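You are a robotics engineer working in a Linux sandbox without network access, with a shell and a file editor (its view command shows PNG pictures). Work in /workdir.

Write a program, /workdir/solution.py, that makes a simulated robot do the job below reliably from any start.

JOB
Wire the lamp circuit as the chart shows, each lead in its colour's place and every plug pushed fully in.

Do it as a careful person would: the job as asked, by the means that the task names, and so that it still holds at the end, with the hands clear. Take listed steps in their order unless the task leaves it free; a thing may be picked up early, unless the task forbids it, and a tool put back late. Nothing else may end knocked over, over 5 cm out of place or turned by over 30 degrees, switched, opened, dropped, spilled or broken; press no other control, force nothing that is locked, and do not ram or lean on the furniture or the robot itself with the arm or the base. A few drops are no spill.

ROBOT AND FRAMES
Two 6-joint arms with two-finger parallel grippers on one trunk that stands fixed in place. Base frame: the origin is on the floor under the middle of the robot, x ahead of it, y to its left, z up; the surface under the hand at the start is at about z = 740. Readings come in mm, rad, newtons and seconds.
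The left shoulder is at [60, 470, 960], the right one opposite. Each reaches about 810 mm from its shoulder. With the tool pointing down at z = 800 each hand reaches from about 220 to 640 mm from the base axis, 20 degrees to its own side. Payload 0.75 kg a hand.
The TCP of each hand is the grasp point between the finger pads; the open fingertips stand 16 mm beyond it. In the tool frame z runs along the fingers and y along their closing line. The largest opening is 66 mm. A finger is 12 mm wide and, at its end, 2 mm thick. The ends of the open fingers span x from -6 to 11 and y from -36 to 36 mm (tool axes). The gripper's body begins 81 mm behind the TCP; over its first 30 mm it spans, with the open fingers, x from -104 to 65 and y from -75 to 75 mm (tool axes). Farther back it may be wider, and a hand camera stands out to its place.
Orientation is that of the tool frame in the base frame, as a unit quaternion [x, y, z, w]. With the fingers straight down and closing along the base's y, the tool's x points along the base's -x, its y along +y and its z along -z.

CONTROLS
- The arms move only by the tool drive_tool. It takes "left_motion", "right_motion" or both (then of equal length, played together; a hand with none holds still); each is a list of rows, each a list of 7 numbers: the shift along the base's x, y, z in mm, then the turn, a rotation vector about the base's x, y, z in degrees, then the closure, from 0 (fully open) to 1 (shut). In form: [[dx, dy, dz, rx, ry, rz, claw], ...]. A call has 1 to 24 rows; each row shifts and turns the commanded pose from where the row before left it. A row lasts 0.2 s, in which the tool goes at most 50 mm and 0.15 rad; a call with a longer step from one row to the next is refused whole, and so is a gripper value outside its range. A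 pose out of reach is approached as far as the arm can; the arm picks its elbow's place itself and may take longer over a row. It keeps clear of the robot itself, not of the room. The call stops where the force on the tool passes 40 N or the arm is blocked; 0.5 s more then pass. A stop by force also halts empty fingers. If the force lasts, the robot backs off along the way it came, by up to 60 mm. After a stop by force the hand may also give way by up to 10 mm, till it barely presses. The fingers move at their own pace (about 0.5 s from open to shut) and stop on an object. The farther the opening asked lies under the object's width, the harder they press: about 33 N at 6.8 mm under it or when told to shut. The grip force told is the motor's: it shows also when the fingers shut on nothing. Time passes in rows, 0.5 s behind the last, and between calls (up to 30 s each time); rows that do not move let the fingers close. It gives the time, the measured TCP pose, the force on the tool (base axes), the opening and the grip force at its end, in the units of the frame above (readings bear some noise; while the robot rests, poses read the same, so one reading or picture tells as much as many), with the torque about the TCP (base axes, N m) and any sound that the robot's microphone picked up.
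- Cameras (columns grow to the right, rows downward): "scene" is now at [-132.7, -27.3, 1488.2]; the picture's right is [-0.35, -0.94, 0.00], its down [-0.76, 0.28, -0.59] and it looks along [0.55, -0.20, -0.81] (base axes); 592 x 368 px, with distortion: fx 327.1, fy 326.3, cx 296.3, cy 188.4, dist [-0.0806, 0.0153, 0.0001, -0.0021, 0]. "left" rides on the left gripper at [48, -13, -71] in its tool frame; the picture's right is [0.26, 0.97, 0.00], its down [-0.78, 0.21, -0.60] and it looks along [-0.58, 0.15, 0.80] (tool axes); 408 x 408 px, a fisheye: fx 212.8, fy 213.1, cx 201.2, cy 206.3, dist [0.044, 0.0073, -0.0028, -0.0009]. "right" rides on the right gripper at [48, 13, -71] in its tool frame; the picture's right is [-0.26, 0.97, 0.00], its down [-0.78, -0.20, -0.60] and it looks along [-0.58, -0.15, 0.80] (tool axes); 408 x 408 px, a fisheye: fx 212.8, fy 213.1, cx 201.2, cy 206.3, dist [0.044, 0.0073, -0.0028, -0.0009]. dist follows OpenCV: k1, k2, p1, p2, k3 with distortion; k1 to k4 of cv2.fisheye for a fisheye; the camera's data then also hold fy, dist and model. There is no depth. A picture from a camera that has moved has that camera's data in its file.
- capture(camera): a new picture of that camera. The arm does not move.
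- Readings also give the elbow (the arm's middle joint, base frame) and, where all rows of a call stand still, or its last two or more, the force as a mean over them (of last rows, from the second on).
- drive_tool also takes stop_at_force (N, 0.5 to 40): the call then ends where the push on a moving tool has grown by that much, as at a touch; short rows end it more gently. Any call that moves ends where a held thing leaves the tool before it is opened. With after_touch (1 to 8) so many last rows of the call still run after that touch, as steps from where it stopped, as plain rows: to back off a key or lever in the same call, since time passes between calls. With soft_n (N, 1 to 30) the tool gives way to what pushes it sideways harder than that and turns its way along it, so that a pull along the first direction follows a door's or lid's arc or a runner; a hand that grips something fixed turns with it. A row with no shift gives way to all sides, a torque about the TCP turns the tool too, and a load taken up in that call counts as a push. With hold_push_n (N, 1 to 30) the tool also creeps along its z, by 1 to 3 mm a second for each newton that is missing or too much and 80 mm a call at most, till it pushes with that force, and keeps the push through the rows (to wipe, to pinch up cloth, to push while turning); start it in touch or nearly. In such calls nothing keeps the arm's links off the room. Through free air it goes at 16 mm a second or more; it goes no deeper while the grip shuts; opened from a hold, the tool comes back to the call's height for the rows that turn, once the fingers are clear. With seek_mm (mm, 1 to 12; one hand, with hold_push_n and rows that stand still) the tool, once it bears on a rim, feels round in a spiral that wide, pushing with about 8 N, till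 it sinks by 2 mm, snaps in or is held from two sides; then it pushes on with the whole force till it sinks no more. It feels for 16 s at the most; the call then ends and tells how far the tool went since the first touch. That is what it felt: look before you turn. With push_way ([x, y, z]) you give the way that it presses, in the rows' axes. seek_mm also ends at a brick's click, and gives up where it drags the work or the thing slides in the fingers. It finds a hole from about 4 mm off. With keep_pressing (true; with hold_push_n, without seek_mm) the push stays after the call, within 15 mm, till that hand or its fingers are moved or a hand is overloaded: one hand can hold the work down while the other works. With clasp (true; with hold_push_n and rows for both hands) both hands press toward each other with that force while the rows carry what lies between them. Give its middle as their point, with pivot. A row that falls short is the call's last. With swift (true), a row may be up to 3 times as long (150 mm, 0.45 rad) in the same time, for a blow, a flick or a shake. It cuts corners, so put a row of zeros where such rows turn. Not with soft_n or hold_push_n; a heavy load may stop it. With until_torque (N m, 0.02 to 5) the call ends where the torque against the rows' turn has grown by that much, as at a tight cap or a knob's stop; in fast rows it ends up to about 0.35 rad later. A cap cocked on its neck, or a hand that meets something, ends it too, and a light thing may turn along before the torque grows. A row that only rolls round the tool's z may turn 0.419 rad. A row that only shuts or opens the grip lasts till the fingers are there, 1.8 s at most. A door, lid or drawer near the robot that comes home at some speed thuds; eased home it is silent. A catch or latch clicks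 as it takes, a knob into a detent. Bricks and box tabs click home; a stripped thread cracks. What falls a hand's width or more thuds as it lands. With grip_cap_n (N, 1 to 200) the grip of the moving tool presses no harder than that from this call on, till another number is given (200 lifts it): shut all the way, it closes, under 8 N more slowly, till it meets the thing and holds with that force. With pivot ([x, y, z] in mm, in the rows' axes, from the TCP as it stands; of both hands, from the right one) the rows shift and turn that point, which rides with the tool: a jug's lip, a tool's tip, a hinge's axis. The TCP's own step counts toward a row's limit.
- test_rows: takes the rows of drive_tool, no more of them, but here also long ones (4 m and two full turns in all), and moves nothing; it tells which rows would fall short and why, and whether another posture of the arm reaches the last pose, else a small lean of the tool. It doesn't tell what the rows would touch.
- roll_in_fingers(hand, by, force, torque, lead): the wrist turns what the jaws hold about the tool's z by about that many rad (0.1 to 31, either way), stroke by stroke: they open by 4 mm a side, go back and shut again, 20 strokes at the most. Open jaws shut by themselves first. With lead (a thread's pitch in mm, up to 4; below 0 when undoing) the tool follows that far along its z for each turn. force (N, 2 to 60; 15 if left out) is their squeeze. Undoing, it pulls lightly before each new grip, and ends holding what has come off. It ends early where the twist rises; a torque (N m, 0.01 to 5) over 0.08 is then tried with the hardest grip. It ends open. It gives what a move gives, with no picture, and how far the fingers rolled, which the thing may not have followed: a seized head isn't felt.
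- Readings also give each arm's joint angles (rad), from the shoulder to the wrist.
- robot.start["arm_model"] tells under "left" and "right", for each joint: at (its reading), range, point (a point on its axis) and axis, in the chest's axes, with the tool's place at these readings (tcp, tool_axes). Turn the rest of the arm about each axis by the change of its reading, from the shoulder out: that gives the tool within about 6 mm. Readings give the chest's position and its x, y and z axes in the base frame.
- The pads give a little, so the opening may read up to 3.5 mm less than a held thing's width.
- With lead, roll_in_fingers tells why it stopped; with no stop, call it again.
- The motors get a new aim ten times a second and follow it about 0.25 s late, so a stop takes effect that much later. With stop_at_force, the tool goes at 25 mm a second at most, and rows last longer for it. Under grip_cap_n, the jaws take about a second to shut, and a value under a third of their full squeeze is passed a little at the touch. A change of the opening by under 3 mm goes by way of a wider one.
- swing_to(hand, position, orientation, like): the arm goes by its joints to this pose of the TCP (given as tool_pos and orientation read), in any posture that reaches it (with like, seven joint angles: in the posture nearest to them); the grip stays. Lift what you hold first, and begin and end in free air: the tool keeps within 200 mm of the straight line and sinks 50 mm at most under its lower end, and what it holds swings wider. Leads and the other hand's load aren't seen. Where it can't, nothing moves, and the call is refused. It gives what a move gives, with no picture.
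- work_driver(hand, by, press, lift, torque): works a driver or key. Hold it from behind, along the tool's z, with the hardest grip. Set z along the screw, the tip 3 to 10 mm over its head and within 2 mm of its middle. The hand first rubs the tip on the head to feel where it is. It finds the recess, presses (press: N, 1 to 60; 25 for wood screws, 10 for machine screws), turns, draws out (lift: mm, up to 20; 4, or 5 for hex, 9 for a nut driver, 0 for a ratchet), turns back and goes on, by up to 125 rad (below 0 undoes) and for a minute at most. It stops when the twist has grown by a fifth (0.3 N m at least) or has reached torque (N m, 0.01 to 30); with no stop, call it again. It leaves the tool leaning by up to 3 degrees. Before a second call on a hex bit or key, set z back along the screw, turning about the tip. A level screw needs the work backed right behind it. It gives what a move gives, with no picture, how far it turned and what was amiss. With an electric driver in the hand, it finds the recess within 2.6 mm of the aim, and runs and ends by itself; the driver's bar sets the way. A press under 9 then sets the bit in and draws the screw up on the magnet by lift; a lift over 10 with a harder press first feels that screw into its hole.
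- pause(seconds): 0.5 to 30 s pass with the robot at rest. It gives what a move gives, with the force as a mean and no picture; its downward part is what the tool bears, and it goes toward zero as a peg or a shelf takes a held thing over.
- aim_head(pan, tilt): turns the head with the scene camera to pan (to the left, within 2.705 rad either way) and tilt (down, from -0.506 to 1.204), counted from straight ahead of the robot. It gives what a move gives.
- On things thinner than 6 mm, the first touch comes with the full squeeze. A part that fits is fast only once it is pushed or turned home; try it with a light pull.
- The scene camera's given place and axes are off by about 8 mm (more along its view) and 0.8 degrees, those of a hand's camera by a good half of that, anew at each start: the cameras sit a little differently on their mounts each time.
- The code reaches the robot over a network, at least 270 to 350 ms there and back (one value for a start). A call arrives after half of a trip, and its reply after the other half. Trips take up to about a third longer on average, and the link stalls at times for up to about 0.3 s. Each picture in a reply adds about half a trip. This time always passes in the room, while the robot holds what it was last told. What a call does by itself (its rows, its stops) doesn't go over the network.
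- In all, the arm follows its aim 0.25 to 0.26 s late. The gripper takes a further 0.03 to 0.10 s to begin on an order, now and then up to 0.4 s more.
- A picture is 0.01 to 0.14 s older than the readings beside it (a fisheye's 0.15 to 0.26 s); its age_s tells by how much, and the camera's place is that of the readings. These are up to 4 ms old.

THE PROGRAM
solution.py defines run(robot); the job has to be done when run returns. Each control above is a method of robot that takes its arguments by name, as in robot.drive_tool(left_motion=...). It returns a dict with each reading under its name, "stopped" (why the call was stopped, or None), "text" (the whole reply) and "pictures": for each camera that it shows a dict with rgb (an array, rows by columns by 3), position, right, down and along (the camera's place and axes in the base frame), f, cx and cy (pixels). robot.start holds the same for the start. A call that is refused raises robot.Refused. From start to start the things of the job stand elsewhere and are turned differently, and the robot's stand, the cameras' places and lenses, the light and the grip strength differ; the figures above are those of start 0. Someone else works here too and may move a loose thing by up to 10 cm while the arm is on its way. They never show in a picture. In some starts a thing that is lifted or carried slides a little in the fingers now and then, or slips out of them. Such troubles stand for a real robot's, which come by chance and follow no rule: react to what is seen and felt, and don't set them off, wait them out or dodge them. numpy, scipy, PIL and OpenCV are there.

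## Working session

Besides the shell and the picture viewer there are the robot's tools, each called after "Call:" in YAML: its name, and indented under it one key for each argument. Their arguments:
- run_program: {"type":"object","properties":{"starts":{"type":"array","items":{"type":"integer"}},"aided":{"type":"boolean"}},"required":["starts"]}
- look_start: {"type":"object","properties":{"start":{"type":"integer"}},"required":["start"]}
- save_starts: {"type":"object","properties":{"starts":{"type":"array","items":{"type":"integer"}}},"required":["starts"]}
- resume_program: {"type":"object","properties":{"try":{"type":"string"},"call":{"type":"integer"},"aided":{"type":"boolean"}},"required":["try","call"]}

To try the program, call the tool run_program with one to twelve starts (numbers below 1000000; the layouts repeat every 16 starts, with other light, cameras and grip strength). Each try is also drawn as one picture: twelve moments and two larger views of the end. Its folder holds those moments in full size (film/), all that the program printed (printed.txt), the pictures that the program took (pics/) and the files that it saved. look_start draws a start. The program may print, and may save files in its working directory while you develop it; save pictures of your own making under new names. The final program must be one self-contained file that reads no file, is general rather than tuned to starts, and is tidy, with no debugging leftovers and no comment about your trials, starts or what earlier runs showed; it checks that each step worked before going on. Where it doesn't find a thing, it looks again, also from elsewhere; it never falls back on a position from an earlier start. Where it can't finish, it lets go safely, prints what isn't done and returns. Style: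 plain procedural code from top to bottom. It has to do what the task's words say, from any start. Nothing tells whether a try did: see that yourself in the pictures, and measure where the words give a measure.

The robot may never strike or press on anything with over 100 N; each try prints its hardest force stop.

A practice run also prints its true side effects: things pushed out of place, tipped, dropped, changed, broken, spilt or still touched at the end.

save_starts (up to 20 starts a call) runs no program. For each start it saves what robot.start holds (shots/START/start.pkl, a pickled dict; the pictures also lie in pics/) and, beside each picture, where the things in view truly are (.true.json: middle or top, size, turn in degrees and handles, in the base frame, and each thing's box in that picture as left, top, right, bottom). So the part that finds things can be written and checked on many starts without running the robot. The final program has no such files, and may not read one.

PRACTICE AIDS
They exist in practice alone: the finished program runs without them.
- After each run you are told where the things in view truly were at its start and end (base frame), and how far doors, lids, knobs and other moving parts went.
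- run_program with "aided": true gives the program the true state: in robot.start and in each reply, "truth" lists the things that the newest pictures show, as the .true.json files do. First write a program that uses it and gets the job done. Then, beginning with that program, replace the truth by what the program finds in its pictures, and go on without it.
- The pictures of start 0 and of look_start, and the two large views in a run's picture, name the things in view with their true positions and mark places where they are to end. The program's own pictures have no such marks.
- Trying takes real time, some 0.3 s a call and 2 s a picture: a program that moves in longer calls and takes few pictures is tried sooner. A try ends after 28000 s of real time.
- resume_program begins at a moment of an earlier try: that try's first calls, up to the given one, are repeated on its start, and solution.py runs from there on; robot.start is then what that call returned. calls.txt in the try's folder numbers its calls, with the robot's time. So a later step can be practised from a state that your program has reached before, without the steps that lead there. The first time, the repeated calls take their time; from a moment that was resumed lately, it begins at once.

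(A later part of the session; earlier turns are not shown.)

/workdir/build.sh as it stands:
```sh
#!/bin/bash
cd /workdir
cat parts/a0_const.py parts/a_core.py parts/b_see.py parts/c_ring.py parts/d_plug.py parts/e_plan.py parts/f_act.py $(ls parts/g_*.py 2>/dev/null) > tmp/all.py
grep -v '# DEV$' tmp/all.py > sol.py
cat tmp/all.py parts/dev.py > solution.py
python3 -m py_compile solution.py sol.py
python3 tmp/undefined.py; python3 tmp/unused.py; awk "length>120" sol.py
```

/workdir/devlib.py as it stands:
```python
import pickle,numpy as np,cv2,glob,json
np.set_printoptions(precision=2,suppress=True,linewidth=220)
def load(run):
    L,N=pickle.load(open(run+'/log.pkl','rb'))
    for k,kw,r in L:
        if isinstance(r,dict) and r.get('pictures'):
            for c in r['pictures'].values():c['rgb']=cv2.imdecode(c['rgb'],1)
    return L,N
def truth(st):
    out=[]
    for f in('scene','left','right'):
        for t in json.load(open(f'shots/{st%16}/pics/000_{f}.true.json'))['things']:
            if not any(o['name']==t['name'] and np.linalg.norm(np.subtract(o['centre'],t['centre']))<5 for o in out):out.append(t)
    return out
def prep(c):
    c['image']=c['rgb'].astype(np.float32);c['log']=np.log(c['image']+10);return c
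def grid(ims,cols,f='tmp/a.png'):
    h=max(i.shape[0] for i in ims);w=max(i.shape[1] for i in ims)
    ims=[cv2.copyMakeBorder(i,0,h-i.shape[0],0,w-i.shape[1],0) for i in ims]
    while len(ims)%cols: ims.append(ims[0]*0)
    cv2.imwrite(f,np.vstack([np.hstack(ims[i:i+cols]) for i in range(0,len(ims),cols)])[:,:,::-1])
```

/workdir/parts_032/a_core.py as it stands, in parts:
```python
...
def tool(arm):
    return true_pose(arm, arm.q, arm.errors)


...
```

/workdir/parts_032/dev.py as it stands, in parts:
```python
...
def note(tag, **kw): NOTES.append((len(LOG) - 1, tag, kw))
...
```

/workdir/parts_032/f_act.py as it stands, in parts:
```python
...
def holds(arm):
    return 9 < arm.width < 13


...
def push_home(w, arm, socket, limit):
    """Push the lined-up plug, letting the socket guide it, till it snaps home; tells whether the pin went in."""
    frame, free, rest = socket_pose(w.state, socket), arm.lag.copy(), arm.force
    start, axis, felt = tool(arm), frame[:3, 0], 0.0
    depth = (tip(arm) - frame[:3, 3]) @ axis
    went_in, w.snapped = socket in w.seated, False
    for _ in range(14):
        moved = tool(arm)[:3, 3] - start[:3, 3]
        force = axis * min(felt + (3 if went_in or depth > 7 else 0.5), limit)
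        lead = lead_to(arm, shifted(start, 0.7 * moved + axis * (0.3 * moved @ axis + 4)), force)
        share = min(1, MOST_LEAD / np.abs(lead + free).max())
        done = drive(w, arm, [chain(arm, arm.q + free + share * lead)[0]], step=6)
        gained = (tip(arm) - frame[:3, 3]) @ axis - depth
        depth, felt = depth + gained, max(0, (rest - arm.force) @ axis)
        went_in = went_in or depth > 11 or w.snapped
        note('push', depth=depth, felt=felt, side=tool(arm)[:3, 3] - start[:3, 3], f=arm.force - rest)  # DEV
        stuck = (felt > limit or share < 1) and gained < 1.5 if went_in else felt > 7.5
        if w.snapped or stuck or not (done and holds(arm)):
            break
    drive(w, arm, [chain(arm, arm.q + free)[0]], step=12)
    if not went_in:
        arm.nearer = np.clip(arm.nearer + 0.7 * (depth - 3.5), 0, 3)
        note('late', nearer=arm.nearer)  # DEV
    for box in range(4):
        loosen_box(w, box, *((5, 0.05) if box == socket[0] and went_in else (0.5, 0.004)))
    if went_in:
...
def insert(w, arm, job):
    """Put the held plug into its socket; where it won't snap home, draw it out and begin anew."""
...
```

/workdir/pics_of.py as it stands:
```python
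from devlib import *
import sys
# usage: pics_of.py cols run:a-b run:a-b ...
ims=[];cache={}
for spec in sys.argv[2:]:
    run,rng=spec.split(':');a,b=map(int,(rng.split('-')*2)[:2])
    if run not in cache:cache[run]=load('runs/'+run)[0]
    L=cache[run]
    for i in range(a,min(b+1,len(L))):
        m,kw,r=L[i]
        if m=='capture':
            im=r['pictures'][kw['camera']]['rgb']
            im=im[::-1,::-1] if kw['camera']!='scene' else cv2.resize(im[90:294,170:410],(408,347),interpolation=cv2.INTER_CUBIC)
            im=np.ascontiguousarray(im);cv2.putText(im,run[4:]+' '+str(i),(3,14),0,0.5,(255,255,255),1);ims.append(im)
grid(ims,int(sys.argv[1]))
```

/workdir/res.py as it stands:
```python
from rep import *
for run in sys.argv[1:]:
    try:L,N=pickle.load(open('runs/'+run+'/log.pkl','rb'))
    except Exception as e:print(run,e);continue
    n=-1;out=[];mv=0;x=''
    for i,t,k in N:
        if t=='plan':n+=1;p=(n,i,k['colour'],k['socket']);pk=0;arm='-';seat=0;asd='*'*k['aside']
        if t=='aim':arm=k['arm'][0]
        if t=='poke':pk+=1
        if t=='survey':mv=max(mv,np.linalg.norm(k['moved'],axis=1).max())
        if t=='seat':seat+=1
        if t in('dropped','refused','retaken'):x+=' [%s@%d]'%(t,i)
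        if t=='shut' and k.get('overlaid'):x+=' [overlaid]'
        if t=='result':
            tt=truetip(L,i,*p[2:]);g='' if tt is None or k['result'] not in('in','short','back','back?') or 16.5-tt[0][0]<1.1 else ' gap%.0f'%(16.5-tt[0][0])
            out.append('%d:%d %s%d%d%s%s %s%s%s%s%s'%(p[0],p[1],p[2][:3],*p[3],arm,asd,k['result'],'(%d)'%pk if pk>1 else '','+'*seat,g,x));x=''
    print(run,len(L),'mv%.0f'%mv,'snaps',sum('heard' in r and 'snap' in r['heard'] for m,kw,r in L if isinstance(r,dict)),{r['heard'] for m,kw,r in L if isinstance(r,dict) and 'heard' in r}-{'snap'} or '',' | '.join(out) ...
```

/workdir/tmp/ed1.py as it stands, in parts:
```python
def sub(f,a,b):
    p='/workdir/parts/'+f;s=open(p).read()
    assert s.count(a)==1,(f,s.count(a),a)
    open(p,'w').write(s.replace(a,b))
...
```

```bash
cd /workdir/tmp; python3 - <<'E'
from ed1 import *
sub('f_act.py','''    """Push the lined-up plug, letting the socket guide it, till it snaps home; tells whether the pin went in."""''',
'''    """Push the lined-up plug, guided by the socket, till it snaps home and once more; tells whether the pin went in."""''')
sub('f_act.py','''    for _ in range(14):
        moved = tool(arm)[:3, 3] - start[:3, 3]
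''','''    for _ in range(15):
        moved, last_push = tool(arm)[:3, 3] - start[:3, 3], w.snapped
''')
sub('f_act.py','        if w.snapped or stuck or not (done and holds(arm)):','        if last_push or stuck or not (done and holds(arm)):')
E
cd ..; diff -r parts parts_032; ./build.sh
```

```text
diff -r parts/f_act.py parts_032/f_act.py
362c362
<     """Push the lined-up plug, guided by the socket, till it snaps home and once more; tells whether the pin went in."""
---
>     """Push the lined-up plug, letting the socket guide it, till it snaps home; tells whether the pin went in."""
367,368c367,368
<     for _ in range(15):
<         moved, last_push = tool(arm)[:3, 3] - start[:3, 3], w.snapped
---
>     for _ in range(14):
>         moved = tool(arm)[:3, 3] - start[:3, 3]
378c378
<         if last_push or stuck or not (done and holds(arm)):
---
>         if w.snapped or stuck or not (done and holds(arm)):
names checked
unused top ['run']
attrs unread set()
```

Call:
run_program:
  starts: [240,241,242,243,245,248,250,251,253,255,297,311]

```text
start 240: the program ran to its end; ended at 536 s after 335 calls; force stops 0; side effects: none; picture: runs/034_start240/film.png
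truly, at the start (base frame, mm): red test lead middle [275.0, 137.0, 743.0]; red banana plug middle [364.0, 204.0, 746.0], turned -99.0 degrees; red banana plug middle [338.0, 46.0, 746.0], turned -99.0 degrees; yellow test lead middle [247.0, 108.0, 742.0]; yellow banana plug middle [355.0, 237.0, 746.0], turned -89.0 degrees; yellow banana plug middle [360.0, -17.0, 746.0], turned -89.0 degrees; blue test lead middle [277.0, -165.0, 743.0]; blue banana plug middle [374.0, -111.0, 746.0], turned -107.0 degrees; blue banana plug middle [326.0, -264.0, 746.0], turned -107.0 degrees; black test lead middle [267.0, -192.0, 742.0]; black banana plug middle [381.0, -68.0, 746.0], turned -92.0 degrees; black banana plug middle [373.0, -322.0, 746.0], turned -92.0 degrees; ammeter middle [500.0, -100.0, 802.0], turned -90.0 degrees; battery supply middle [493.0, 56.0, 795.0], turned -92.0 degrees; lamp box middle [500.0, -242.0, 800.0], turned -90.0 degrees; switch box middle [500.0, 197.0, 780.0], turned -90.0 degrees
truly, at the end (base frame, mm): red test lead middle [341.0, 131.0, 771.0]; red banana plug middle [428.0, 175.0, 782.0], turned -90.0 degrees; red banana plug middle [423.0, 83.0, 782.0], turned -93.0 degrees; yellow test lead middle [328.0, 72.0, 756.0]; yellow banana plug middle [428.0, 219.0, 782.0], turned -90.0 degrees; yellow banana plug middle [428.0, -76.0, 782.0], turned -90.0 degrees; blue test lead middle [345.0, -171.0, 771.0]; blue banana plug middle [428.0, -124.0, 782.0], turned -90.0 degrees; blue banana plug middle [428.0, -220.0, 782.0], turned -90.0 degrees; black test lead middle [327.0, -113.0, 757.0]; black banana plug middle [421.0, 35.0, 782.0], turned -93.0 degrees; black banana plug middle [428.0, -264.0, 782.0], turned -90.0 degrees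; red t-shirt middle [506.0, -569.0, 774.0]; lamp box middle [501.0, -242.0, 800.0], turned -90.0 degrees; switch box middle [501.0, 197.0, 780.0], turned -90.0 degrees; ammeter middle [501.0, -100.0, 802.0], turned -90.0 degrees
cpu 99

start 241: the program ran to its end; ended at 584 s after 349 calls; force stops 0; side effects: none; picture: runs/034_start241/film.png
truly, at the start (base frame, mm): red test lead middle [305.0, 253.0, 743.0]; red banana plug middle [402.0, 307.0, 746.0], turned -107.0 degrees; red banana plug middle [355.0, 154.0, 746.0], turned -107.0 degrees; yellow test lead middle [270.0, 241.0, 742.0]; yellow banana plug middle [392.0, 357.0, 746.0], turned -95.0 degrees; yellow banana plug middle [368.0, 104.0, 746.0], turned -95.0 degrees; blue test lead middle [305.0, -104.0, 743.0]; blue banana plug middle [368.0, -12.0, 746.0], turned -80.0 degrees; blue banana plug middle [394.0, -170.0, 746.0], turned -80.0 degrees; black test lead middle [277.0, -22.0, 742.0]; black banana plug middle [435.0, 36.0, 746.0], turned -119.0 degrees; black banana plug middle [313.0, -187.0, 746.0], turned -119.0 degrees; ammeter middle [545.0, 4.0, 802.0], turned -91.0 degrees; lamp box middle [548.0, -141.0, 800.0], turned -93.0 degrees; battery supply middle [550.0, 155.0, 795.0], turned -90.0 degrees; switch box middle [544.0, 303.0, 780.0], turned -85.0 degrees
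truly, at the end (base frame, mm): red test lead middle [393.0, 222.0, 770.0]; red banana plug middle [476.0, 274.0, 782.0], turned -85.0 degrees; red banana plug middle [478.0, 179.0, 782.0], turned -90.0 degrees; yellow test lead middle [373.0, 169.0, 756.0]; yellow banana plug middle [472.0, 318.0, 782.0], turned -84.0 degrees; yellow banana plug middle [478.0, 27.0, 782.0], turned -90.0 degrees; blue test lead middle [395.0, -69.0, 769.0]; blue banana plug middle [478.0, -21.0, 782.0], turned -90.0 degrees; blue banana plug middle [478.0, -122.0, 782.0], turned -90.0 degrees; black test lead middle [380.0, -18.0, 756.0]; black banana plug middle [478.0, 131.0, 782.0], turned -90.0 degrees; black banana plug middle [478.0, -165.0, 782.0], turned -90.0 degrees; red t-shirt middle [556.0, -469.0, 774.0]; switch box middle [546.0, 303.0, 780.0], turned -85.0 degrees; battery supply middle [551.0, 155.0, 795.0], turned -90.0 degrees
cpu 117

start 242: the program ran to its end; ended at 664 s after 400 calls; force stops 0; side effects: none; picture: runs/034_start242/film.png
truly, at the start (base frame, mm): red test lead middle [399.0, 180.0, 743.0]; red banana plug middle [482.0, 253.0, 746.0], turned -94.0 degrees; red banana plug middle [469.0, 94.0, 746.0], turned -94.0 degrees; yellow test lead middle [360.0, 173.0, 742.0]; yellow banana plug middle [457.0, 311.0, 746.0], turned -84.0 degrees; yellow banana plug middle [484.0, 58.0, 746.0], turned -84.0 degrees; blue test lead middle [379.0, -108.0, 743.0]; blue banana plug middle [476.0, -54.0, 746.0], turned -107.0 degrees; blue banana plug middle [429.0, -207.0, 746.0], turned -107.0 degrees; black test lead middle [334.0, -122.0, 742.0]; black banana plug middle [443.0, 6.0, 746.0], turned -89.0 degrees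; black banana plug middle [447.0, -248.0, 746.0], turned -89.0 degrees; ammeter middle [600.0, -50.0, 802.0], turned -90.0 degrees; lamp box middle [592.0, -190.0, 800.0], turned -91.0 degrees; battery supply middle [600.0, 105.0, 795.0], turned -90.0 degrees
truly, at the end (base frame, mm): red test lead middle [445.0, 181.0, 771.0]; red banana plug middle [528.0, 234.0, 782.0], turned -90.0 degrees; red banana plug middle [528.0, 129.0, 782.0], turned -90.0 degrees; yellow test lead middle [430.0, 125.0, 757.0]; yellow banana plug middle [528.0, 278.0, 782.0], turned -90.0 degrees; yellow banana plug middle [528.0, -26.0, 782.0], turned -90.0 degrees; blue test lead middle [444.0, -122.0, 771.0]; blue banana plug middle [528.0, -74.0, 782.0], turned -90.0 degrees; blue banana plug middle [527.0, -171.0, 782.0], turned -89.0 degrees; black test lead middle [429.0, -68.0, 755.0]; black banana plug middle [528.0, 81.0, 782.0], turned -90.0 degrees; black banana plug middle [528.0, -215.0, 782.0], turned -90.0 degrees; red t-shirt middle [606.0, -519.0, 774.0]; switch box middle [601.0, 256.0, 780.0], turned -90.0 degrees
cpu 114

start 243: the program ran to its end; ended at 580 s after 330 calls; force stops 0; side effects: none; picture: runs/034_start243/film.png
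truly, at the start (base frame, mm): red test lead middle [278.0, 92.0, 743.0]; red banana plug middle [367.0, 158.0, 746.0], turned -100.0 degrees; red banana plug middle [340.0, 0.0, 746.0], turned -100.0 degrees; yellow test lead middle [253.0, 68.0, 742.0]; yellow banana plug middle [348.0, 207.0, 746.0], turned -83.0 degrees; yellow banana plug middle [378.0, -45.0, 746.0], turned -83.0 degrees; blue test lead middle [288.0, -233.0, 743.0]; blue banana plug middle [367.0, -155.0, 746.0], turned -91.0 degrees; blue banana plug middle [363.0, -315.0, 746.0], turned -91.0 degrees; black test lead middle [261.0, -259.0, 742.0]; black banana plug middle [362.0, -123.0, 746.0], turned -86.0 degrees; black banana plug middle [381.0, -377.0, 746.0], turned -86.0 degrees; lamp box middle [500.0, -292.0, 800.0], turned -90.0 degrees; ammeter middle [493.0, -151.0, 802.0], turned -94.0 degrees; switch box middle [496.0, 155.0, 780.0], turned -92.0 degrees; battery supply middle [500.0, 5.0, 795.0], turned -90.0 degrees
truly, at the end (base frame, mm): red test lead middle [344.0, 81.0, 771.0]; red banana plug middle [427.0, 133.0, 782.0], turned -91.0 degrees; red banana plug middle [428.0, 29.0, 782.0], turned -90.0 degrees; yellow test lead middle [326.0, 35.0, 755.0]; yellow banana plug middle [428.0, 177.0, 782.0], turned -91.0 degrees; yellow banana plug middle [425.0, -121.0, 782.0], turned -95.0 degrees; blue test lead middle [342.0, -217.0, 771.0]; blue banana plug middle [421.0, -169.0, 782.0], turned -95.0 degrees; blue banana plug middle [428.0, -270.0, 782.0], turned -90.0 degrees; black test lead middle [329.0, -167.0, 756.0]; black banana plug middle [427.0, -19.0, 782.0], turned -90.0 degrees; black banana plug middle [428.0, -314.0, 782.0], turned -90.0 degrees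; lamp box middle [501.0, -292.0, 800.0], turned -90.0 degrees; red t-shirt middle [506.0, -619.0, 774.0]; ammeter middle [495.0, -151.0, 802.0], turned -95.0 degrees; switch box middle [500.0, 154.0, 780.0], turned -91.0 degrees
cpu 113

start 245: the program ran to its end; ended at 542 s after 324 calls; force stops 0; side effects: none; picture: runs/034_start245/film.png
truly, at the start (base frame, mm): red test lead middle [318.0, 212.0, 743.0]; red banana plug middle [396.0, 291.0, 746.0], turned -90.0 degrees; red banana plug middle [395.0, 131.0, 746.0], turned -90.0 degrees; yellow test lead middle [314.0, 215.0, 742.0]; yellow banana plug middle [417.0, 349.0, 746.0], turned -86.0 degrees; yellow banana plug middle [433.0, 95.0, 746.0], turned -86.0 degrees; blue test lead middle [333.0, -104.0, 743.0]; blue banana plug middle [393.0, -11.0, 746.0], turned -79.0 degrees; blue banana plug middle [424.0, -168.0, 746.0], turned -79.0 degrees; black test lead middle [274.0, -81.0, 742.0]; black banana plug middle [402.0, 28.0, 746.0], turned -98.0 degrees; black banana plug middle [365.0, -223.0, 746.0], turned -98.0 degrees; ammeter middle [550.0, 0.0, 802.0], turned -90.0 degrees; lamp box middle [537.0, -135.0, 800.0], turned -89.0 degrees; switch box middle [539.0, 297.0, 780.0], turned -89.0 degrees; battery supply middle [550.0, 155.0, 795.0], turned -90.0 degrees
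truly, at the end (base frame, mm): red test lead middle [394.0, 229.0, 771.0]; red banana plug middle [478.0, 280.0, 782.0], turned -90.0 degrees; red banana plug middle [478.0, 179.0, 782.0], turned -90.0 degrees; yellow test lead middle [379.0, 176.0, 755.0]; yellow banana plug middle [478.0, 324.0, 782.0], turned -90.0 degrees; yellow banana plug middle [478.0, 24.0, 782.0], turned -90.0 degrees; blue test lead middle [394.0, -71.0, 771.0]; blue banana plug middle [478.0, -24.0, 782.0], turned -90.0 degrees; blue banana plug middle [478.0, -119.0, 782.0], turned -89.0 degrees; black test lead middle [378.0, -17.0, 757.0]; black banana plug middle [478.0, 131.0, 782.0], turned -90.0 degrees; black banana plug middle [478.0, -163.0, 782.0], turned -90.0 degrees; red t-shirt middle [556.0, -469.0, 774.0]; switch box middle [551.0, 302.0, 780.0], turned -90.0 degrees; battery supply middle [550.0, 155.0, 795.0], turned -90.0 degrees
cpu 94

start 248: the program ran to its end; ended at 532 s after 311 calls; force stops 0; side effects: none; picture: runs/034_start248/film.png
truly, at the start (base frame, mm): red test lead middle [351.0, 202.0, 743.0]; red banana plug middle [411.0, 295.0, 746.0], turned -79.0 degrees; red banana plug middle [442.0, 138.0, 746.0], turned -79.0 degrees; yellow test lead middle [327.0, 188.0, 742.0]; yellow banana plug middle [410.0, 335.0, 746.0], turned -78.0 degrees; yellow banana plug middle [462.0, 86.0, 746.0], turned -78.0 degrees; blue test lead middle [368.0, -74.0, 743.0]; blue banana plug middle [455.0, -5.0, 746.0], turned -97.0 degrees; blue banana plug middle [434.0, -163.0, 746.0], turned -97.0 degrees; black test lead middle [314.0, -99.0, 742.0]; black banana plug middle [413.0, 38.0, 746.0], turned -85.0 degrees;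 black banana plug middle [436.0, -215.0, 746.0], turned -85.0 degrees; switch box middle [596.0, 297.0, 780.0], turned -85.0 degrees; battery supply middle [600.0, 155.0, 795.0], turned -90.0 degrees; ammeter middle [588.0, 0.0, 802.0], turned -91.0 degrees; lamp box middle [600.0, -142.0, 800.0], turned -90.0 degrees
truly, at the end (base frame, mm): red test lead middle [445.0, 230.0, 771.0]; red banana plug middle [528.0, 281.0, 782.0], turned -90.0 degrees; red banana plug middle [527.0, 179.0, 782.0], turned -90.0 degrees; yellow test lead middle [429.0, 172.0, 756.0]; yellow banana plug middle [527.0, 324.0, 782.0], turned -90.0 degrees; yellow banana plug middle [528.0, 22.0, 782.0], turned -90.0 degrees; blue test lead middle [444.0, -70.0, 771.0]; blue banana plug middle [528.0, -26.0, 782.0], turned -90.0 degrees; blue banana plug middle [528.0, -120.0, 782.0], turned -90.0 degrees; black test lead middle [433.0, -18.0, 781.0]; black banana plug middle [527.0, 131.0, 782.0], turned -90.0 degrees; black banana plug middle [528.0, -164.0, 782.0], turned -90.0 degrees; red t-shirt middle [606.0, -469.0, 774.0]; switch box middle [600.0, 303.0, 780.0], turned -90.0 degrees
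cpu 92

start 250: the program ran to its end; ended at 539 s after 311 calls; force stops 0; side effects: none; picture: runs/034_start250/film.png
truly, at the start (base frame, mm): red test lead middle [381.0, 106.0, 743.0]; red banana plug middle [445.0, 196.0, 746.0], turned -81.0 degrees; red banana plug middle [469.0, 38.0, 746.0], turned -81.0 degrees; yellow test lead middle [348.0, 106.0, 742.0]; yellow banana plug middle [456.0, 235.0, 746.0], turned -89.0 degrees; yellow banana plug middle [463.0, -19.0, 746.0], turned -89.0 degrees; blue test lead middle [355.0, -171.0, 743.0]; blue banana plug middle [447.0, -110.0, 746.0], turned -103.0 degrees; blue banana plug middle [412.0, -266.0, 746.0], turned -103.0 degrees; black test lead middle [348.0, -189.0, 742.0]; black banana plug middle [467.0, -69.0, 746.0], turned -94.0 degrees; black banana plug middle [450.0, -322.0, 746.0], turned -94.0 degrees; ammeter middle [585.0, -93.0, 802.0], turned -90.0 degrees; lamp box middle [600.0, -242.0, 800.0], turned -90.0 degrees; battery supply middle [600.0, 55.0, 795.0], turned -90.0 degrees; switch box middle [597.0, 201.0, 780.0], turned -92.0 degrees
truly, at the end (base frame, mm): red test lead middle [444.0, 130.0, 771.0]; red banana plug middle [526.0, 180.0, 782.0], turned -92.0 degrees; red banana plug middle [528.0, 79.0, 782.0], turned -90.0 degrees; yellow test lead middle [429.0, 76.0, 755.0]; yellow banana plug middle [527.0, 224.0, 782.0], turned -92.0 degrees; yellow banana plug middle [528.0, -73.0, 782.0], turned -89.0 degrees; blue test lead middle [445.0, -168.0, 771.0]; blue banana plug middle [528.0, -121.0, 782.0], turned -90.0 degrees; blue banana plug middle [528.0, -220.0, 782.0], turned -90.0 degrees; black test lead middle [428.0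, -115.0, 757.0]; black banana plug middle [528.0, 31.0, 782.0], turned -90.0 degrees; black banana plug middle [528.0, -264.0, 782.0], turned -90.0 degrees; red t-shirt middle [606.0, -569.0, 774.0]; lamp box middle [601.0, -242.0, 800.0], turned -90.0 degrees
cpu 92

start 251: the program ran to its end; ended at 577 s after 351 calls; force stops 0; side effects: none; picture: runs/034_start251/film.png
truly, at the start (base frame, mm): red test lead middle [288.0, 239.0, 743.0]; red banana plug middle [360.0, 323.0, 746.0], turned -87.0 degrees; red banana plug middle [368.0, 163.0, 746.0], turned -87.0 degrees; yellow test lead middle [239.0, 261.0, 742.0]; yellow banana plug middle [360.0, 378.0, 746.0], turned -95.0 degrees; yellow banana plug middle [339.0, 125.0, 746.0], turned -95.0 degrees; blue test lead middle [237.0, 4.0, 743.0]; blue banana plug middle [314.0, 78.0, 746.0], turned -94.0 degrees; blue banana plug middle [314.0, -81.0, 746.0], turned -94.0 degrees; black test lead middle [255.0, -78.0, 743.0]; black banana plug middle [382.0, 34.0, 746.0], turned -97.0 degrees; black banana plug middle [350.0, -219.0, 746.0], turned -97.0 degrees; ammeter middle [499.0, -4.0, 802.0], turned -89.0 degrees; battery supply middle [490.0, 161.0, 795.0], turned -87.0 degrees; switch box middle [489.0, 302.0, 780.0], turned -86.0 degrees; lamp box middle [496.0, -154.0, 800.0], turned -96.0 degrees
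truly, at the end (base frame, mm): red test lead middle [339.0, 233.0, 772.0]; red banana plug middle [428.0, 284.0, 782.0], turned -90.0 degrees; red banana plug middle [416.0, 181.0, 782.0], turned -87.0 degrees; yellow test lead middle [331.0, 174.0, 756.0]; yellow banana plug middle [428.0, 327.0, 782.0], turned -90.0 degrees; yellow banana plug middle [428.0, 20.0, 782.0], turned -90.0 degrees; blue test lead middle [345.0, -70.0, 766.0]; blue banana plug middle [428.0, -28.0, 782.0], turned -90.0 degrees; blue banana plug middle [426.0, -127.0, 782.0], turned -94.0 degrees; black test lead middle [328.0, -30.0, 758.0]; black banana plug middle [419.0, 133.0, 782.0], turned -87.0 degrees; black banana plug middle [423.0, -171.0, 782.0], turned -94.0 degrees; red t-shirt middle [506.0, -469.0, 774.0]; switch box middle [501.0, 306.0, 780.0], turned -90.0 degrees; battery supply middle [490.0, 161.0, 795.0], turned -87.0 degrees; lamp box middle [497.0, -155.0, 800.0], turned -94.0 degrees
cpu 98

start 253: the program ran to its end; ended at 552 s after 325 calls; force stops 0; side effects: none; picture: runs/034_start253/film.png
truly, at the start (base frame, mm): red test lead middle [266.0, 144.0, 743.0]; red banana plug middle [371.0, 181.0, 746.0], turned -117.0 degrees; red banana plug middle [298.0, 38.0, 746.0], turned -117.0 degrees; yellow test lead middle [228.0, 120.0, 742.0]; yellow banana plug middle [337.0, 249.0, 746.0], turned -89.0 degrees; yellow banana plug middle [342.0, -5.0, 746.0], turned -89.0 degrees; blue test lead middle [294.0, -186.0, 743.0]; blue banana plug middle [353.0, -92.0, 746.0], turned -79.0 degrees; blue banana plug middle [385.0, -249.0, 746.0], turned -78.0 degrees; black test lead middle [263.0, -147.0, 742.0]; black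 banana plug middle [394.0, -41.0, 746.0], turned -100.0 degrees; black banana plug middle [350.0, -291.0, 746.0], turned -100.0 degrees; ammeter middle [500.0, -100.0, 802.0], turned -90.0 degrees; lamp box middle [500.0, -242.0, 800.0], turned -90.0 degrees; battery supply middle [500.0, 55.0, 795.0], turned -90.0 degrees; switch box middle [486.0, 192.0, 780.0], turned -92.0 degrees
truly, at the end (base frame, mm): red test lead middle [343.0, 129.0, 771.0]; red banana plug middle [425.0, 179.0, 782.0], turned -93.0 degrees; red banana plug middle [428.0, 79.0, 782.0], turned -90.0 degrees; yellow test lead middle [329.0, 74.0, 756.0]; yellow banana plug middle [427.0, 223.0, 782.0], turned -92.0 degrees; yellow banana plug middle [428.0, -76.0, 782.0], turned -90.0 degrees; blue test lead middle [344.0, -171.0, 772.0]; blue banana plug middle [428.0, -124.0, 782.0], turned -90.0 degrees; blue banana plug middle [428.0, -220.0, 782.0], turned -90.0 degrees; black test lead middle [330.0, -117.0, 755.0]; black banana plug middle [428.0, 31.0, 782.0], turned -90.0 degrees; black banana plug middle [428.0, -264.0, 782.0], turned -90.0 degrees; red t-shirt middle [506.0, -569.0, 774.0]; lamp box middle [501.0, -242.0, 800.0], turned -90.0 degrees; switch box middle [498.0, 198.0, 780.0], turned -92.0 degrees
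cpu 102

start 255: the program ran to its end; ended at 541 s after 331 calls; force stops 0; side effects: none; picture: runs/034_start255/film.png
truly, at the start (base frame, mm): red test lead middle [257.0, 80.0, 743.0]; red banana plug middle [356.0, 129.0, 746.0], turned -110.0 degrees; red banana plug middle [302.0, -22.0, 746.0], turned -110.0 degrees; yellow test lead middle [222.0, 82.0, 742.0]; yellow banana plug middle [357.0, 184.0, 746.0], turned -101.0 degrees; yellow banana plug middle [306.0, -65.0, 746.0], turned -101.0 degrees; blue test lead middle [280.0, -242.0, 743.0]; blue banana plug middle [361.0, -167.0, 746.0], turned -94.0 degrees; blue banana plug middle [351.0, -327.0, 746.0], turned -94.0 degrees; black test lead middle [210.0, -236.0, 742.0]; black banana plug middle [334.0, -121.0, 746.0], turned -96.0 degrees; black banana plug middle [307.0, -374.0, 746.0], turned -96.0 degrees; ammeter middle [493.0, -148.0, 802.0], turned -96.0 degrees; battery supply middle [500.0, 5.0, 795.0], turned -90.0 degrees; switch box middle [500.0, 147.0, 780.0], turned -90.0 degrees; lamp box middle [494.0, -299.0, 800.0], turned -96.0 degrees
truly, at the end (base frame, mm): red test lead middle [344.0, 77.0, 770.0]; red banana plug middle [428.0, 125.0, 782.0], turned -90.0 degrees; red banana plug middle [428.0, 29.0, 782.0], turned -90.0 degrees; yellow test lead middle [328.0, 22.0, 756.0]; yellow banana plug middle [428.0, 169.0, 782.0], turned -90.0 degrees; yellow banana plug middle [428.0, -127.0, 782.0], turned -91.0 degrees; blue test lead middle [343.0, -216.0, 770.0]; blue banana plug middle [428.0, -175.0, 782.0], turned -91.0 degrees; blue banana plug middle [426.0, -269.0, 782.0], turned -96.0 degrees; black test lead middle [320.0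, -166.0, 780.0]; black banana plug middle [428.0, -19.0, 782.0], turned -90.0 degrees; black banana plug middle [420.0, -312.0, 782.0], turned -97.0 degrees; lamp box middle [495.0, -299.0, 800.0], turned -97.0 degrees; red t-shirt middle [506.0, -619.0, 774.0]; ammeter middle [501.0, -151.0, 802.0], turned -90.0 degrees; switch box middle [501.0, 147.0, 780.0], turned -90.0 degrees
cpu 98

start 297: the program ran to its end; ended at 618 s after 369 calls; force stops 0; side effects: none; picture: runs/034_start297/film.png
truly, at the start (base frame, mm): red test lead middle [289.0, 265.0, 743.0]; red banana plug middle [339.0, 364.0, 746.0], turned -73.0 degrees; red banana plug middle [386.0, 211.0, 746.0], turned -73.0 degrees; yellow test lead middle [215.0, 277.0, 742.0]; yellow banana plug middle [321.0, 409.0, 746.0], turned -88.0 degrees; yellow banana plug middle [332.0, 155.0, 746.0], turned -87.0 degrees; blue test lead middle [212.0, -14.0, 743.0]; blue banana plug middle [283.0, 71.0, 746.0], turned -86.0 degrees; blue banana plug middle [294.0, -89.0, 746.0], turned -86.0 degrees; black test lead middle [215.0, -1.0, 742.0]; black banana plug middle [334.0, 118.0, 746.0], turned -94.0 degrees; black banana plug middle [317.0, -135.0, 746.0], turned -94.0 degrees; ammeter middle [493.0, 51.0, 802.0], turned -92.0 degrees; switch box middle [500.0, 347.0, 780.0], turned -90.0 degrees; lamp box middle [495.0, -90.0, 800.0], turned -95.0 degrees; battery supply middle [500.0, 205.0, 795.0], turned -90.0 degrees
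truly, at the end (base frame, mm): red test lead middle [344.0, 276.0, 771.0]; red banana plug middle [428.0, 325.0, 782.0], turned -90.0 degrees; red banana plug middle [428.0, 229.0, 782.0], turned -90.0 degrees; yellow test lead middle [326.0, 223.0, 756.0]; yellow banana plug middle [428.0, 369.0, 782.0], turned -90.0 degrees; yellow banana plug middle [428.0, 76.0, 782.0], turned -91.0 degrees; blue test lead middle [343.0, -11.0, 771.0]; blue banana plug middle [428.0, 28.0, 782.0], turned -90.0 degrees; blue banana plug middle [426.0, -61.0, 782.0], turned -95.0 degrees; black test lead middle [324.0, 41.0, 756.0]; black banana plug middle [428.0, 181.0, 782.0], turned -90.0 degrees; black banana plug middle [422.0, -105.0, 782.0], turned -95.0 degrees; switch box middle [501.0, 347.0, 780.0], turned -90.0 degrees; red t-shirt middle [506.0, -419.0, 774.0]; battery supply middle [500.0, 205.0, 795.0], turned -90.0 degrees
cpu 110

start 311: the program ran to its end; ended at 709 s after 416 calls; force stops 0; side effects: none; picture: runs/034_start311/film.png
truly, at the start (base frame, mm): red test lead middle [303.0, 95.0, 743.0]; red banana plug middle [382.0, 173.0, 746.0], turned -92.0 degrees; red banana plug middle [378.0, 13.0, 746.0], turned -92.0 degrees; yellow test lead middle [270.0, 102.0, 742.0]; yellow banana plug middle [386.0, 225.0, 746.0], turned -92.0 degrees; yellow banana plug middle [377.0, -29.0, 746.0], turned -92.0 degrees; blue test lead middle [207.0, -214.0, 745.0]; blue banana plug middle [283.0, -132.0, 746.0], turned -88.0 degrees; blue banana plug middle [284.0, -292.0, 746.0], turned -88.0 degrees; black test lead middle [252.0, -201.0, 742.0]; black banana plug middle [365.0, -76.0, 746.0], turned -91.0 degrees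; black banana plug middle [360.0, -330.0, 746.0], turned -91.0 degrees; lamp box middle [500.0, -292.0, 800.0], turned -90.0 degrees; ammeter middle [500.0, -150.0, 802.0], turned -90.0 degrees; battery supply middle [500.0, 5.0, 795.0], turned -90.0 degrees; switch box middle [487.0, 150.0, 780.0], turned -90.0 degrees
truly, at the end (base frame, mm): red test lead middle [345.0, 81.0, 771.0]; red banana plug middle [428.0, 133.0, 782.0], turned -90.0 degrees; red banana plug middle [428.0, 29.0, 782.0], turned -90.0 degrees; yellow test lead middle [329.0, 25.0, 757.0]; yellow banana plug middle [428.0, 177.0, 782.0], turned -90.0 degrees; yellow banana plug middle [428.0, -126.0, 782.0], turned -90.0 degrees; blue test lead middle [345.0, -221.0, 771.0]; blue banana plug middle [428.0, -174.0, 782.0], turned -90.0 degrees; blue banana plug middle [428.0, -270.0, 782.0], turned -90.0 degrees; black test lead middle [329.0, -166.0, 756.0]; black banana plug middle [428.0, -19.0, 782.0], turned -90.0 degrees; black banana plug middle [428.0, -314.0, 782.0], turned -90.0 degrees; lamp box middle [501.0, -292.0, 800.0], turned -90.0 degrees; red t-shirt middle [506.0, -619.0, 774.0]; ammeter middle [501.0, -150.0, 802.0], turned -90.0 degrees; switch box middle [501.0, 155.0, 780.0], turned -90.0 degrees
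cpu 115
```

```bash
cd /workdir; python3 res.py $(ls runs | grep ^034); grep -H "Not done" runs/034*/printed.txt; python3 - <<'E'
import sys; sys.path.insert(0,'/workdir')
from rep import *
import os
rows=[]
for run in sorted(os.listdir('runs')):
    if run[:3]!='034':continue
    L,N=pickle.load(open('runs/'+run+'/log.pkl','rb'))
    for j,(i,t,k) in enumerate(N):
        if t=='plan':sock=k['socket']
        if t=='push' and 'snap' in L[i][2]['text']:
            if N[j+1][1]=='push':rows.append((sock[0],N[j+1][2]['felt'],N[j+1][2]['depth']-k['depth'],np.linalg.norm(N[j+1][2]['f'])))
            else:print(run,i,'no extra push',k['felt'])
rows=np.array(rows)
for b in range(4):
    r=rows[rows[:,0]==b];print(b,len(r),'felt',np.percentile(r[:,1],[0,25,50,75,100]).round(1),'gain',np.percentile(r[:,2],[0,25,50,75,100]).round(1),'max force',r[:,3].max().round(1))
E
```

```text
034_start240 336 mv4 snaps 8  0:36 red01l in | 1:72 red10l in | 2:106 blu21r in | 3:138 blu30r in | 4:172 yel00l in | 5:208 bla11r missed [retaken@223] | 6:232 bla11l in | 7:268 yel20r in | 8:303 bla31r in 
034_start241 350 mv6 snaps 8  0:36 red01l in | 1:70 red10l in | 2:108 blu21r in | 3:142 blu30r in | 4:175 yel00l in(2) | 5:228 bla31r in | 6:264 yel20l* moved | 7:281 bla11l in | 8:315 yel20l in 
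034_start242 401 mv13 snaps 8  0:34 red01l in | 1:73 red10l in(5) | 2:176 blu21r in | 3:210 blu30r in | 4:244 yel00l in | 5:280 bla31r in | 6:313 bla11l* moved | 7:331 yel20l in | 8:366 bla11l in [overlaid] 
034_start243 331 mv5 snaps 8  0:36 red01l in | 1:69 red10l in | 2:105 blu21r in | 3:138 blu30r in | 4:174 yel00l in | 5:210 bla31r in | 6:244 yel20r* moved | 7:264 bla11r in | 8:297 yel20r in 
034_start245 325 mv14 snaps 8  0:34 red01l in | 1:67 red10l in | 2:100 blu21r in | 3:137 blu30r in | 4:171 yel00l in(2) | 5:224 bla31r in | 6:258 bla11l in | 7:291 yel20l in 
034_start248 312 mv12 snaps 8  0:32 red01l in | 1:64 red10l in | 2:97 blu21r in | 3:134 blu30r in | 4:170 yel00l in | 5:205 bla31r in | 6:242 bla11l in | 7:276 yel20l in 
034_start250 312 mv8 snaps 8  0:36 red01l in | 1:71 red10l in | 2:105 blu21r in | 3:138 blu30r in | 4:171 yel00l in | 5:207 bla11r in | 6:242 yel20r in | 7:278 bla31r in 
034_start251 352 mv6 snaps 8  0:34 red01l in | 1:68 red10l in | 2:101 blu21l in | 3:138 blu30r missed [dropped@148] | 4:154 blu30r in | 5:187 yel00l in | 6:224 bla31r in | 7:257 bla11l* moved | 8:275 yel20l in+ | 9:318 bla11l in 
034_start253 326 mv17 snaps 8  0:34 red01l in | 1:73 red10l in [overlaid] | 2:107 blu21r in | 3:140 blu30r in | 4:174 yel00l in | 5:207 bla31r in | 6:240 yel20r* moved | 7:258 bla11l in | 8:292 yel20r in 
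034_start255 332 mv9 snaps 8  0:34 red01l in | 1:70 red10l in | 2:104 blu21r in | 3:138 blu30r in | 4:172 yel00l in | 5:210 bla31r in | 6:243 yel20r* moved | 7:261 bla11r in | 8:296 yel20r in 
034_start297 370 mv6 snaps 8  0:36 red01l in | 1:71 red10l in | 2:104 blu21l moved | 3:122 blu21l in | 4:156 blu30r moved [overlaid] | 5:175 blu30r in | 6:213 yel00l in | 7:251 bla31r in | 8:283 yel20l* moved | 9:302 bla11l in | 10:334 yel20l in 
034_start311 417 mv18 snaps 8  0:32 red01l in | 1:66 red10l in(2) | 2:117 blu21r moved | 3:134 blu21r missed [retaken@144] | 4:153 blu21r* moved | 5:170 blu21r in | 6:203 blu30r in(2) [overlaid] | 7:255 yel00l in | 8:293 yel20r missed [retaken@304] | 9:313 yel20r in | 10:348 bla11r in | 11:383 bla31r in 
0 24 felt [ 6.3 16.6 18.8 22.6 26.7] gain [ 0.1  0.2  0.3  0.7 12.1] max force 27.1
1 24 felt [12.9 17.  19.2 22.6 24.4] gain [0.1 0.2 0.3 0.7 1.7] max force 24.9
2 24 felt [ 8.2 16.3 17.6 20.6 26.6] gain [-0.1  0.2  0.5  1.6 10.4] max force 27.0
3 24 felt [ 7.5 17.5 19.7 23.4 26.7] gain [ 0.1  0.3  0.3  0.5 11.4] max force 27.0
```

```bash
cd /workdir; python3 rep.py 034_start251 3 | grep -v look | cut -c1-330; python3 rep.py 034_start311 3 8 | grep -v "look\|down" | cut -c1-200; python3 rep.py 034_start240 5 | grep -v "look\|down" | cut -c1-200; python3 pics_of.py 4 034_start251:140-150 034_start311:144-146 034_start311:304-306 034_start240:219-225
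```

```text
== 3 138 blue (3, 0) False [319.5, -149.7, 746.0, -10.0]
 aim right ((20, np.float64(36.0)), None)
 hover [323.0, -149.5, 742.4, -9.0] [0.0, 0.0, 0.0, 0.0]
 way right (20, np.float64(36.0)) None
 down [-4.5, 3.4, 2.0] [0.4, -0.6, -0.3] [0.2, 1.4, 2.0]
 down [-1.8, 0.6, -0.3] [0.5, -0.4, -0.2] [0.6, 1.7, 2.6]
 fit 0.93 [322.5, -149.0, 743.8, -9.1] [0.0, 0.0, 0.0010000000474974513, 0.0010000000474974513]
 down [-2.4, -0.8, -0.3] [0.4, -0.3, 0.1] [0.3, 2.0, 2.8]
 down [-3.1, -1.5, 1.8] [0.3, -0.2, 0.2] [-4.4, -2.0, 11.5]
 down [-3.1, -1.5, 1.8] [0.0, 0.0, 0.0] [-3.8, -1.4, 9.6]
 shut 10.8 [-32.3, 0.0, 25.0]
  dropped 148 {'arm': 'right', 'stopped': 'stopped in row 9 (right hand): the held thing left the tool; the commanded pose is now the measured one', 'lag': [0.0, 0.06, -0.04, -0.0, -0.01, 0.0]}
  result 151 {'result': 'missed'}
 survey 154 [4.2, -0.8, -4.3, -0.4, 0.7, 0.7, -0.7, 0.4]
== 3 134 blue (2, 1) False [372.0, -184.5, 746.0, -20.0]
 aim right ((25, np.float64(35.0)), None)
 hover [370.2, -188.6, 743.9, -19.6] [0.0, 0.0, 0.0, 0.0]
 way right (25, np.float64(35.0)) None
 fit 0.98 [370.7, -188.5, 744.6, -19.7] [0.0, 0.0, 0.0, 0.0]
 shut 11.1 [-26.7, 0.0, 26.4]
 held 0.61 [-0.4, -1.0, 3.4] [-0.2, -6.6, -1.3]
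  retaken 144 {'off': [1.22, -0.86, 5.35, 0.43, -14.73, -0.29], 'share': 0.71}
  stage 144 {'askew': 15.03, 'step': 0.0, 'seen': True}
  lay 146 {'e': [1.28, 1.63, 10.26], 'f': [-1.3, -0.8, 2.9], 'width': 11.0}
  lay 147 {'e': [2.58, 1.63, 3.02], 'f': [-1.3, 0.4, 7.6], 'width': 11.0}
  lay 148 {'e': [3.1, 1.58, 2.7], 'f': [-0.4, 1.4, 11.1], 'width': 11.0}
  result 150 {'result': 'missed'}
 survey 153 [2.0, 0.2, -1.0, -1.3, 0.7, -0.2, -0.7, 4.1]
== 8 293 yellow (2, 0) False [379.5, -20.4, 746.0, 10.0]
 aim right ((20, np.float64(36.0)), None)
 hover [374.4, -24.1, 744.9, 8.1] [0.0, 0.0, 0.0, 0.0]
 way right (20, np.float64(36.0)) None
 fit 0.65 [376.0, -23.9, 743.5, 8.4] [0.0, 0.0, 0.0, 0.0]
 shut 10.9 [-29.2, 0.0, 22.4]
 held 0.28 [3.6, -0.5, 1.1] [0.0, -1.0, -1.2]
  retaken 304 {'off': [-1.12, -0.3, 4.05, -0.22, -13.19, -1.4], 'share': 0.35}
  lay 306 {'e': [-0.16, 0.31, 11.04], 'f': [-4.1, -7.8, 6.7], 'width': 10.9}
  lay 307 {'e': [2.39, 1.02, 7.01], 'f': [-4.6, -9.3, 13.9], 'width': 10.9}
  lay 308 {'e': [3.54, 2.81, 7.02], 'f': [-5.4, -9.0, 20.3], 'width': 10.9}
  result 310 {'result': 'missed'}
 survey 313 [7.7, -2.5, -0.7, -0.4, -0.3, 0.4, 0.3, 4.7]
== 5 208 black (1, 1) False [378.0, -69.2, 746.0, 0.0]
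 aim right ((25, np.float64(35.0)), None)
 hover [376.0, -69.1, 745.0, -2.2] [0.0, 0.0, 0.0, 0.0]
 way right (25, np.float64(35.0)) None
 fit 0.92 [375.6, -69.7, 745.3, -2.2] [0.0, 0.0, 0.0, 0.0]
 shut 11.1 [-25.6, 0.0, 25.2]
 held 0.55 [-0.4, -1.1, -1.9] [-0.6, -4.5, -2.0]
  stage 221 {'askew': 4.72, 'step': 4.0, 'seen': True}
 held 0.34 [0.8, 0.4, 0.3] [0.4, 3.3, 0.7]
  retaken 223 {'off': [-1.13, 0.11, 4.69, -0.67, -16.65, -0.3], 'share': 0.68}
  stage 223 {'askew': 12.09, 'step': 5.99, 'seen': True}
  lay 225 {'e': [3.21, 5.14, 19.36], 'f': [0.9, 0.4, 2.8], 'width': 11.0}
  lay 226 {'e': [6.59, 4.36, 8.7], 'f': [4.1, 1.9, 8.7], 'width': 11.1}
  lay 227 {'e': [6.74, 3.66, 6.13], 'f': [7.0, 8.0, 10.6], 'width': 11.0}
  result 229 {'result': 'missed'}
 survey 232 [-1.0, 0.5, -1.6, 1.2, 1.0, -0.6, 3.3, -0.5]
```

View /workdir/tmp/a.png

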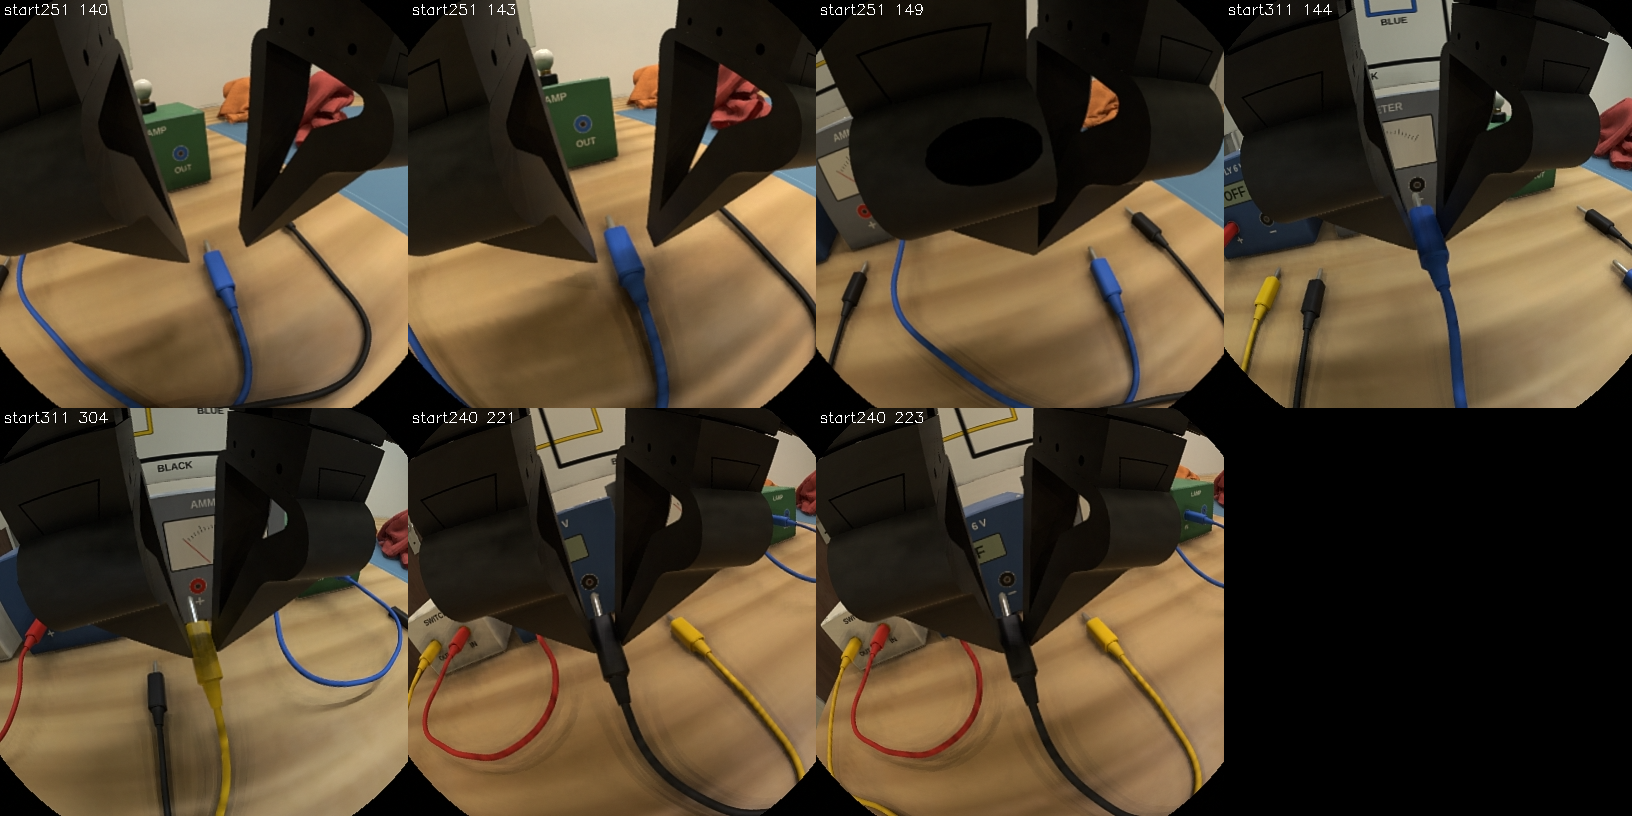

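```bash
cd /workdir; cp -r parts parts_035; cp sol.py sol_035.py; cp sol.py solution.py; md5sum solution.py; grep -c "note(\|DEV\|open(\|pickle\|truth" solution.py; awk 'length>120' solution.py | wc -l
```

```text
02c468374267ee111aae0c85c4258792  solution.py
0
0
```

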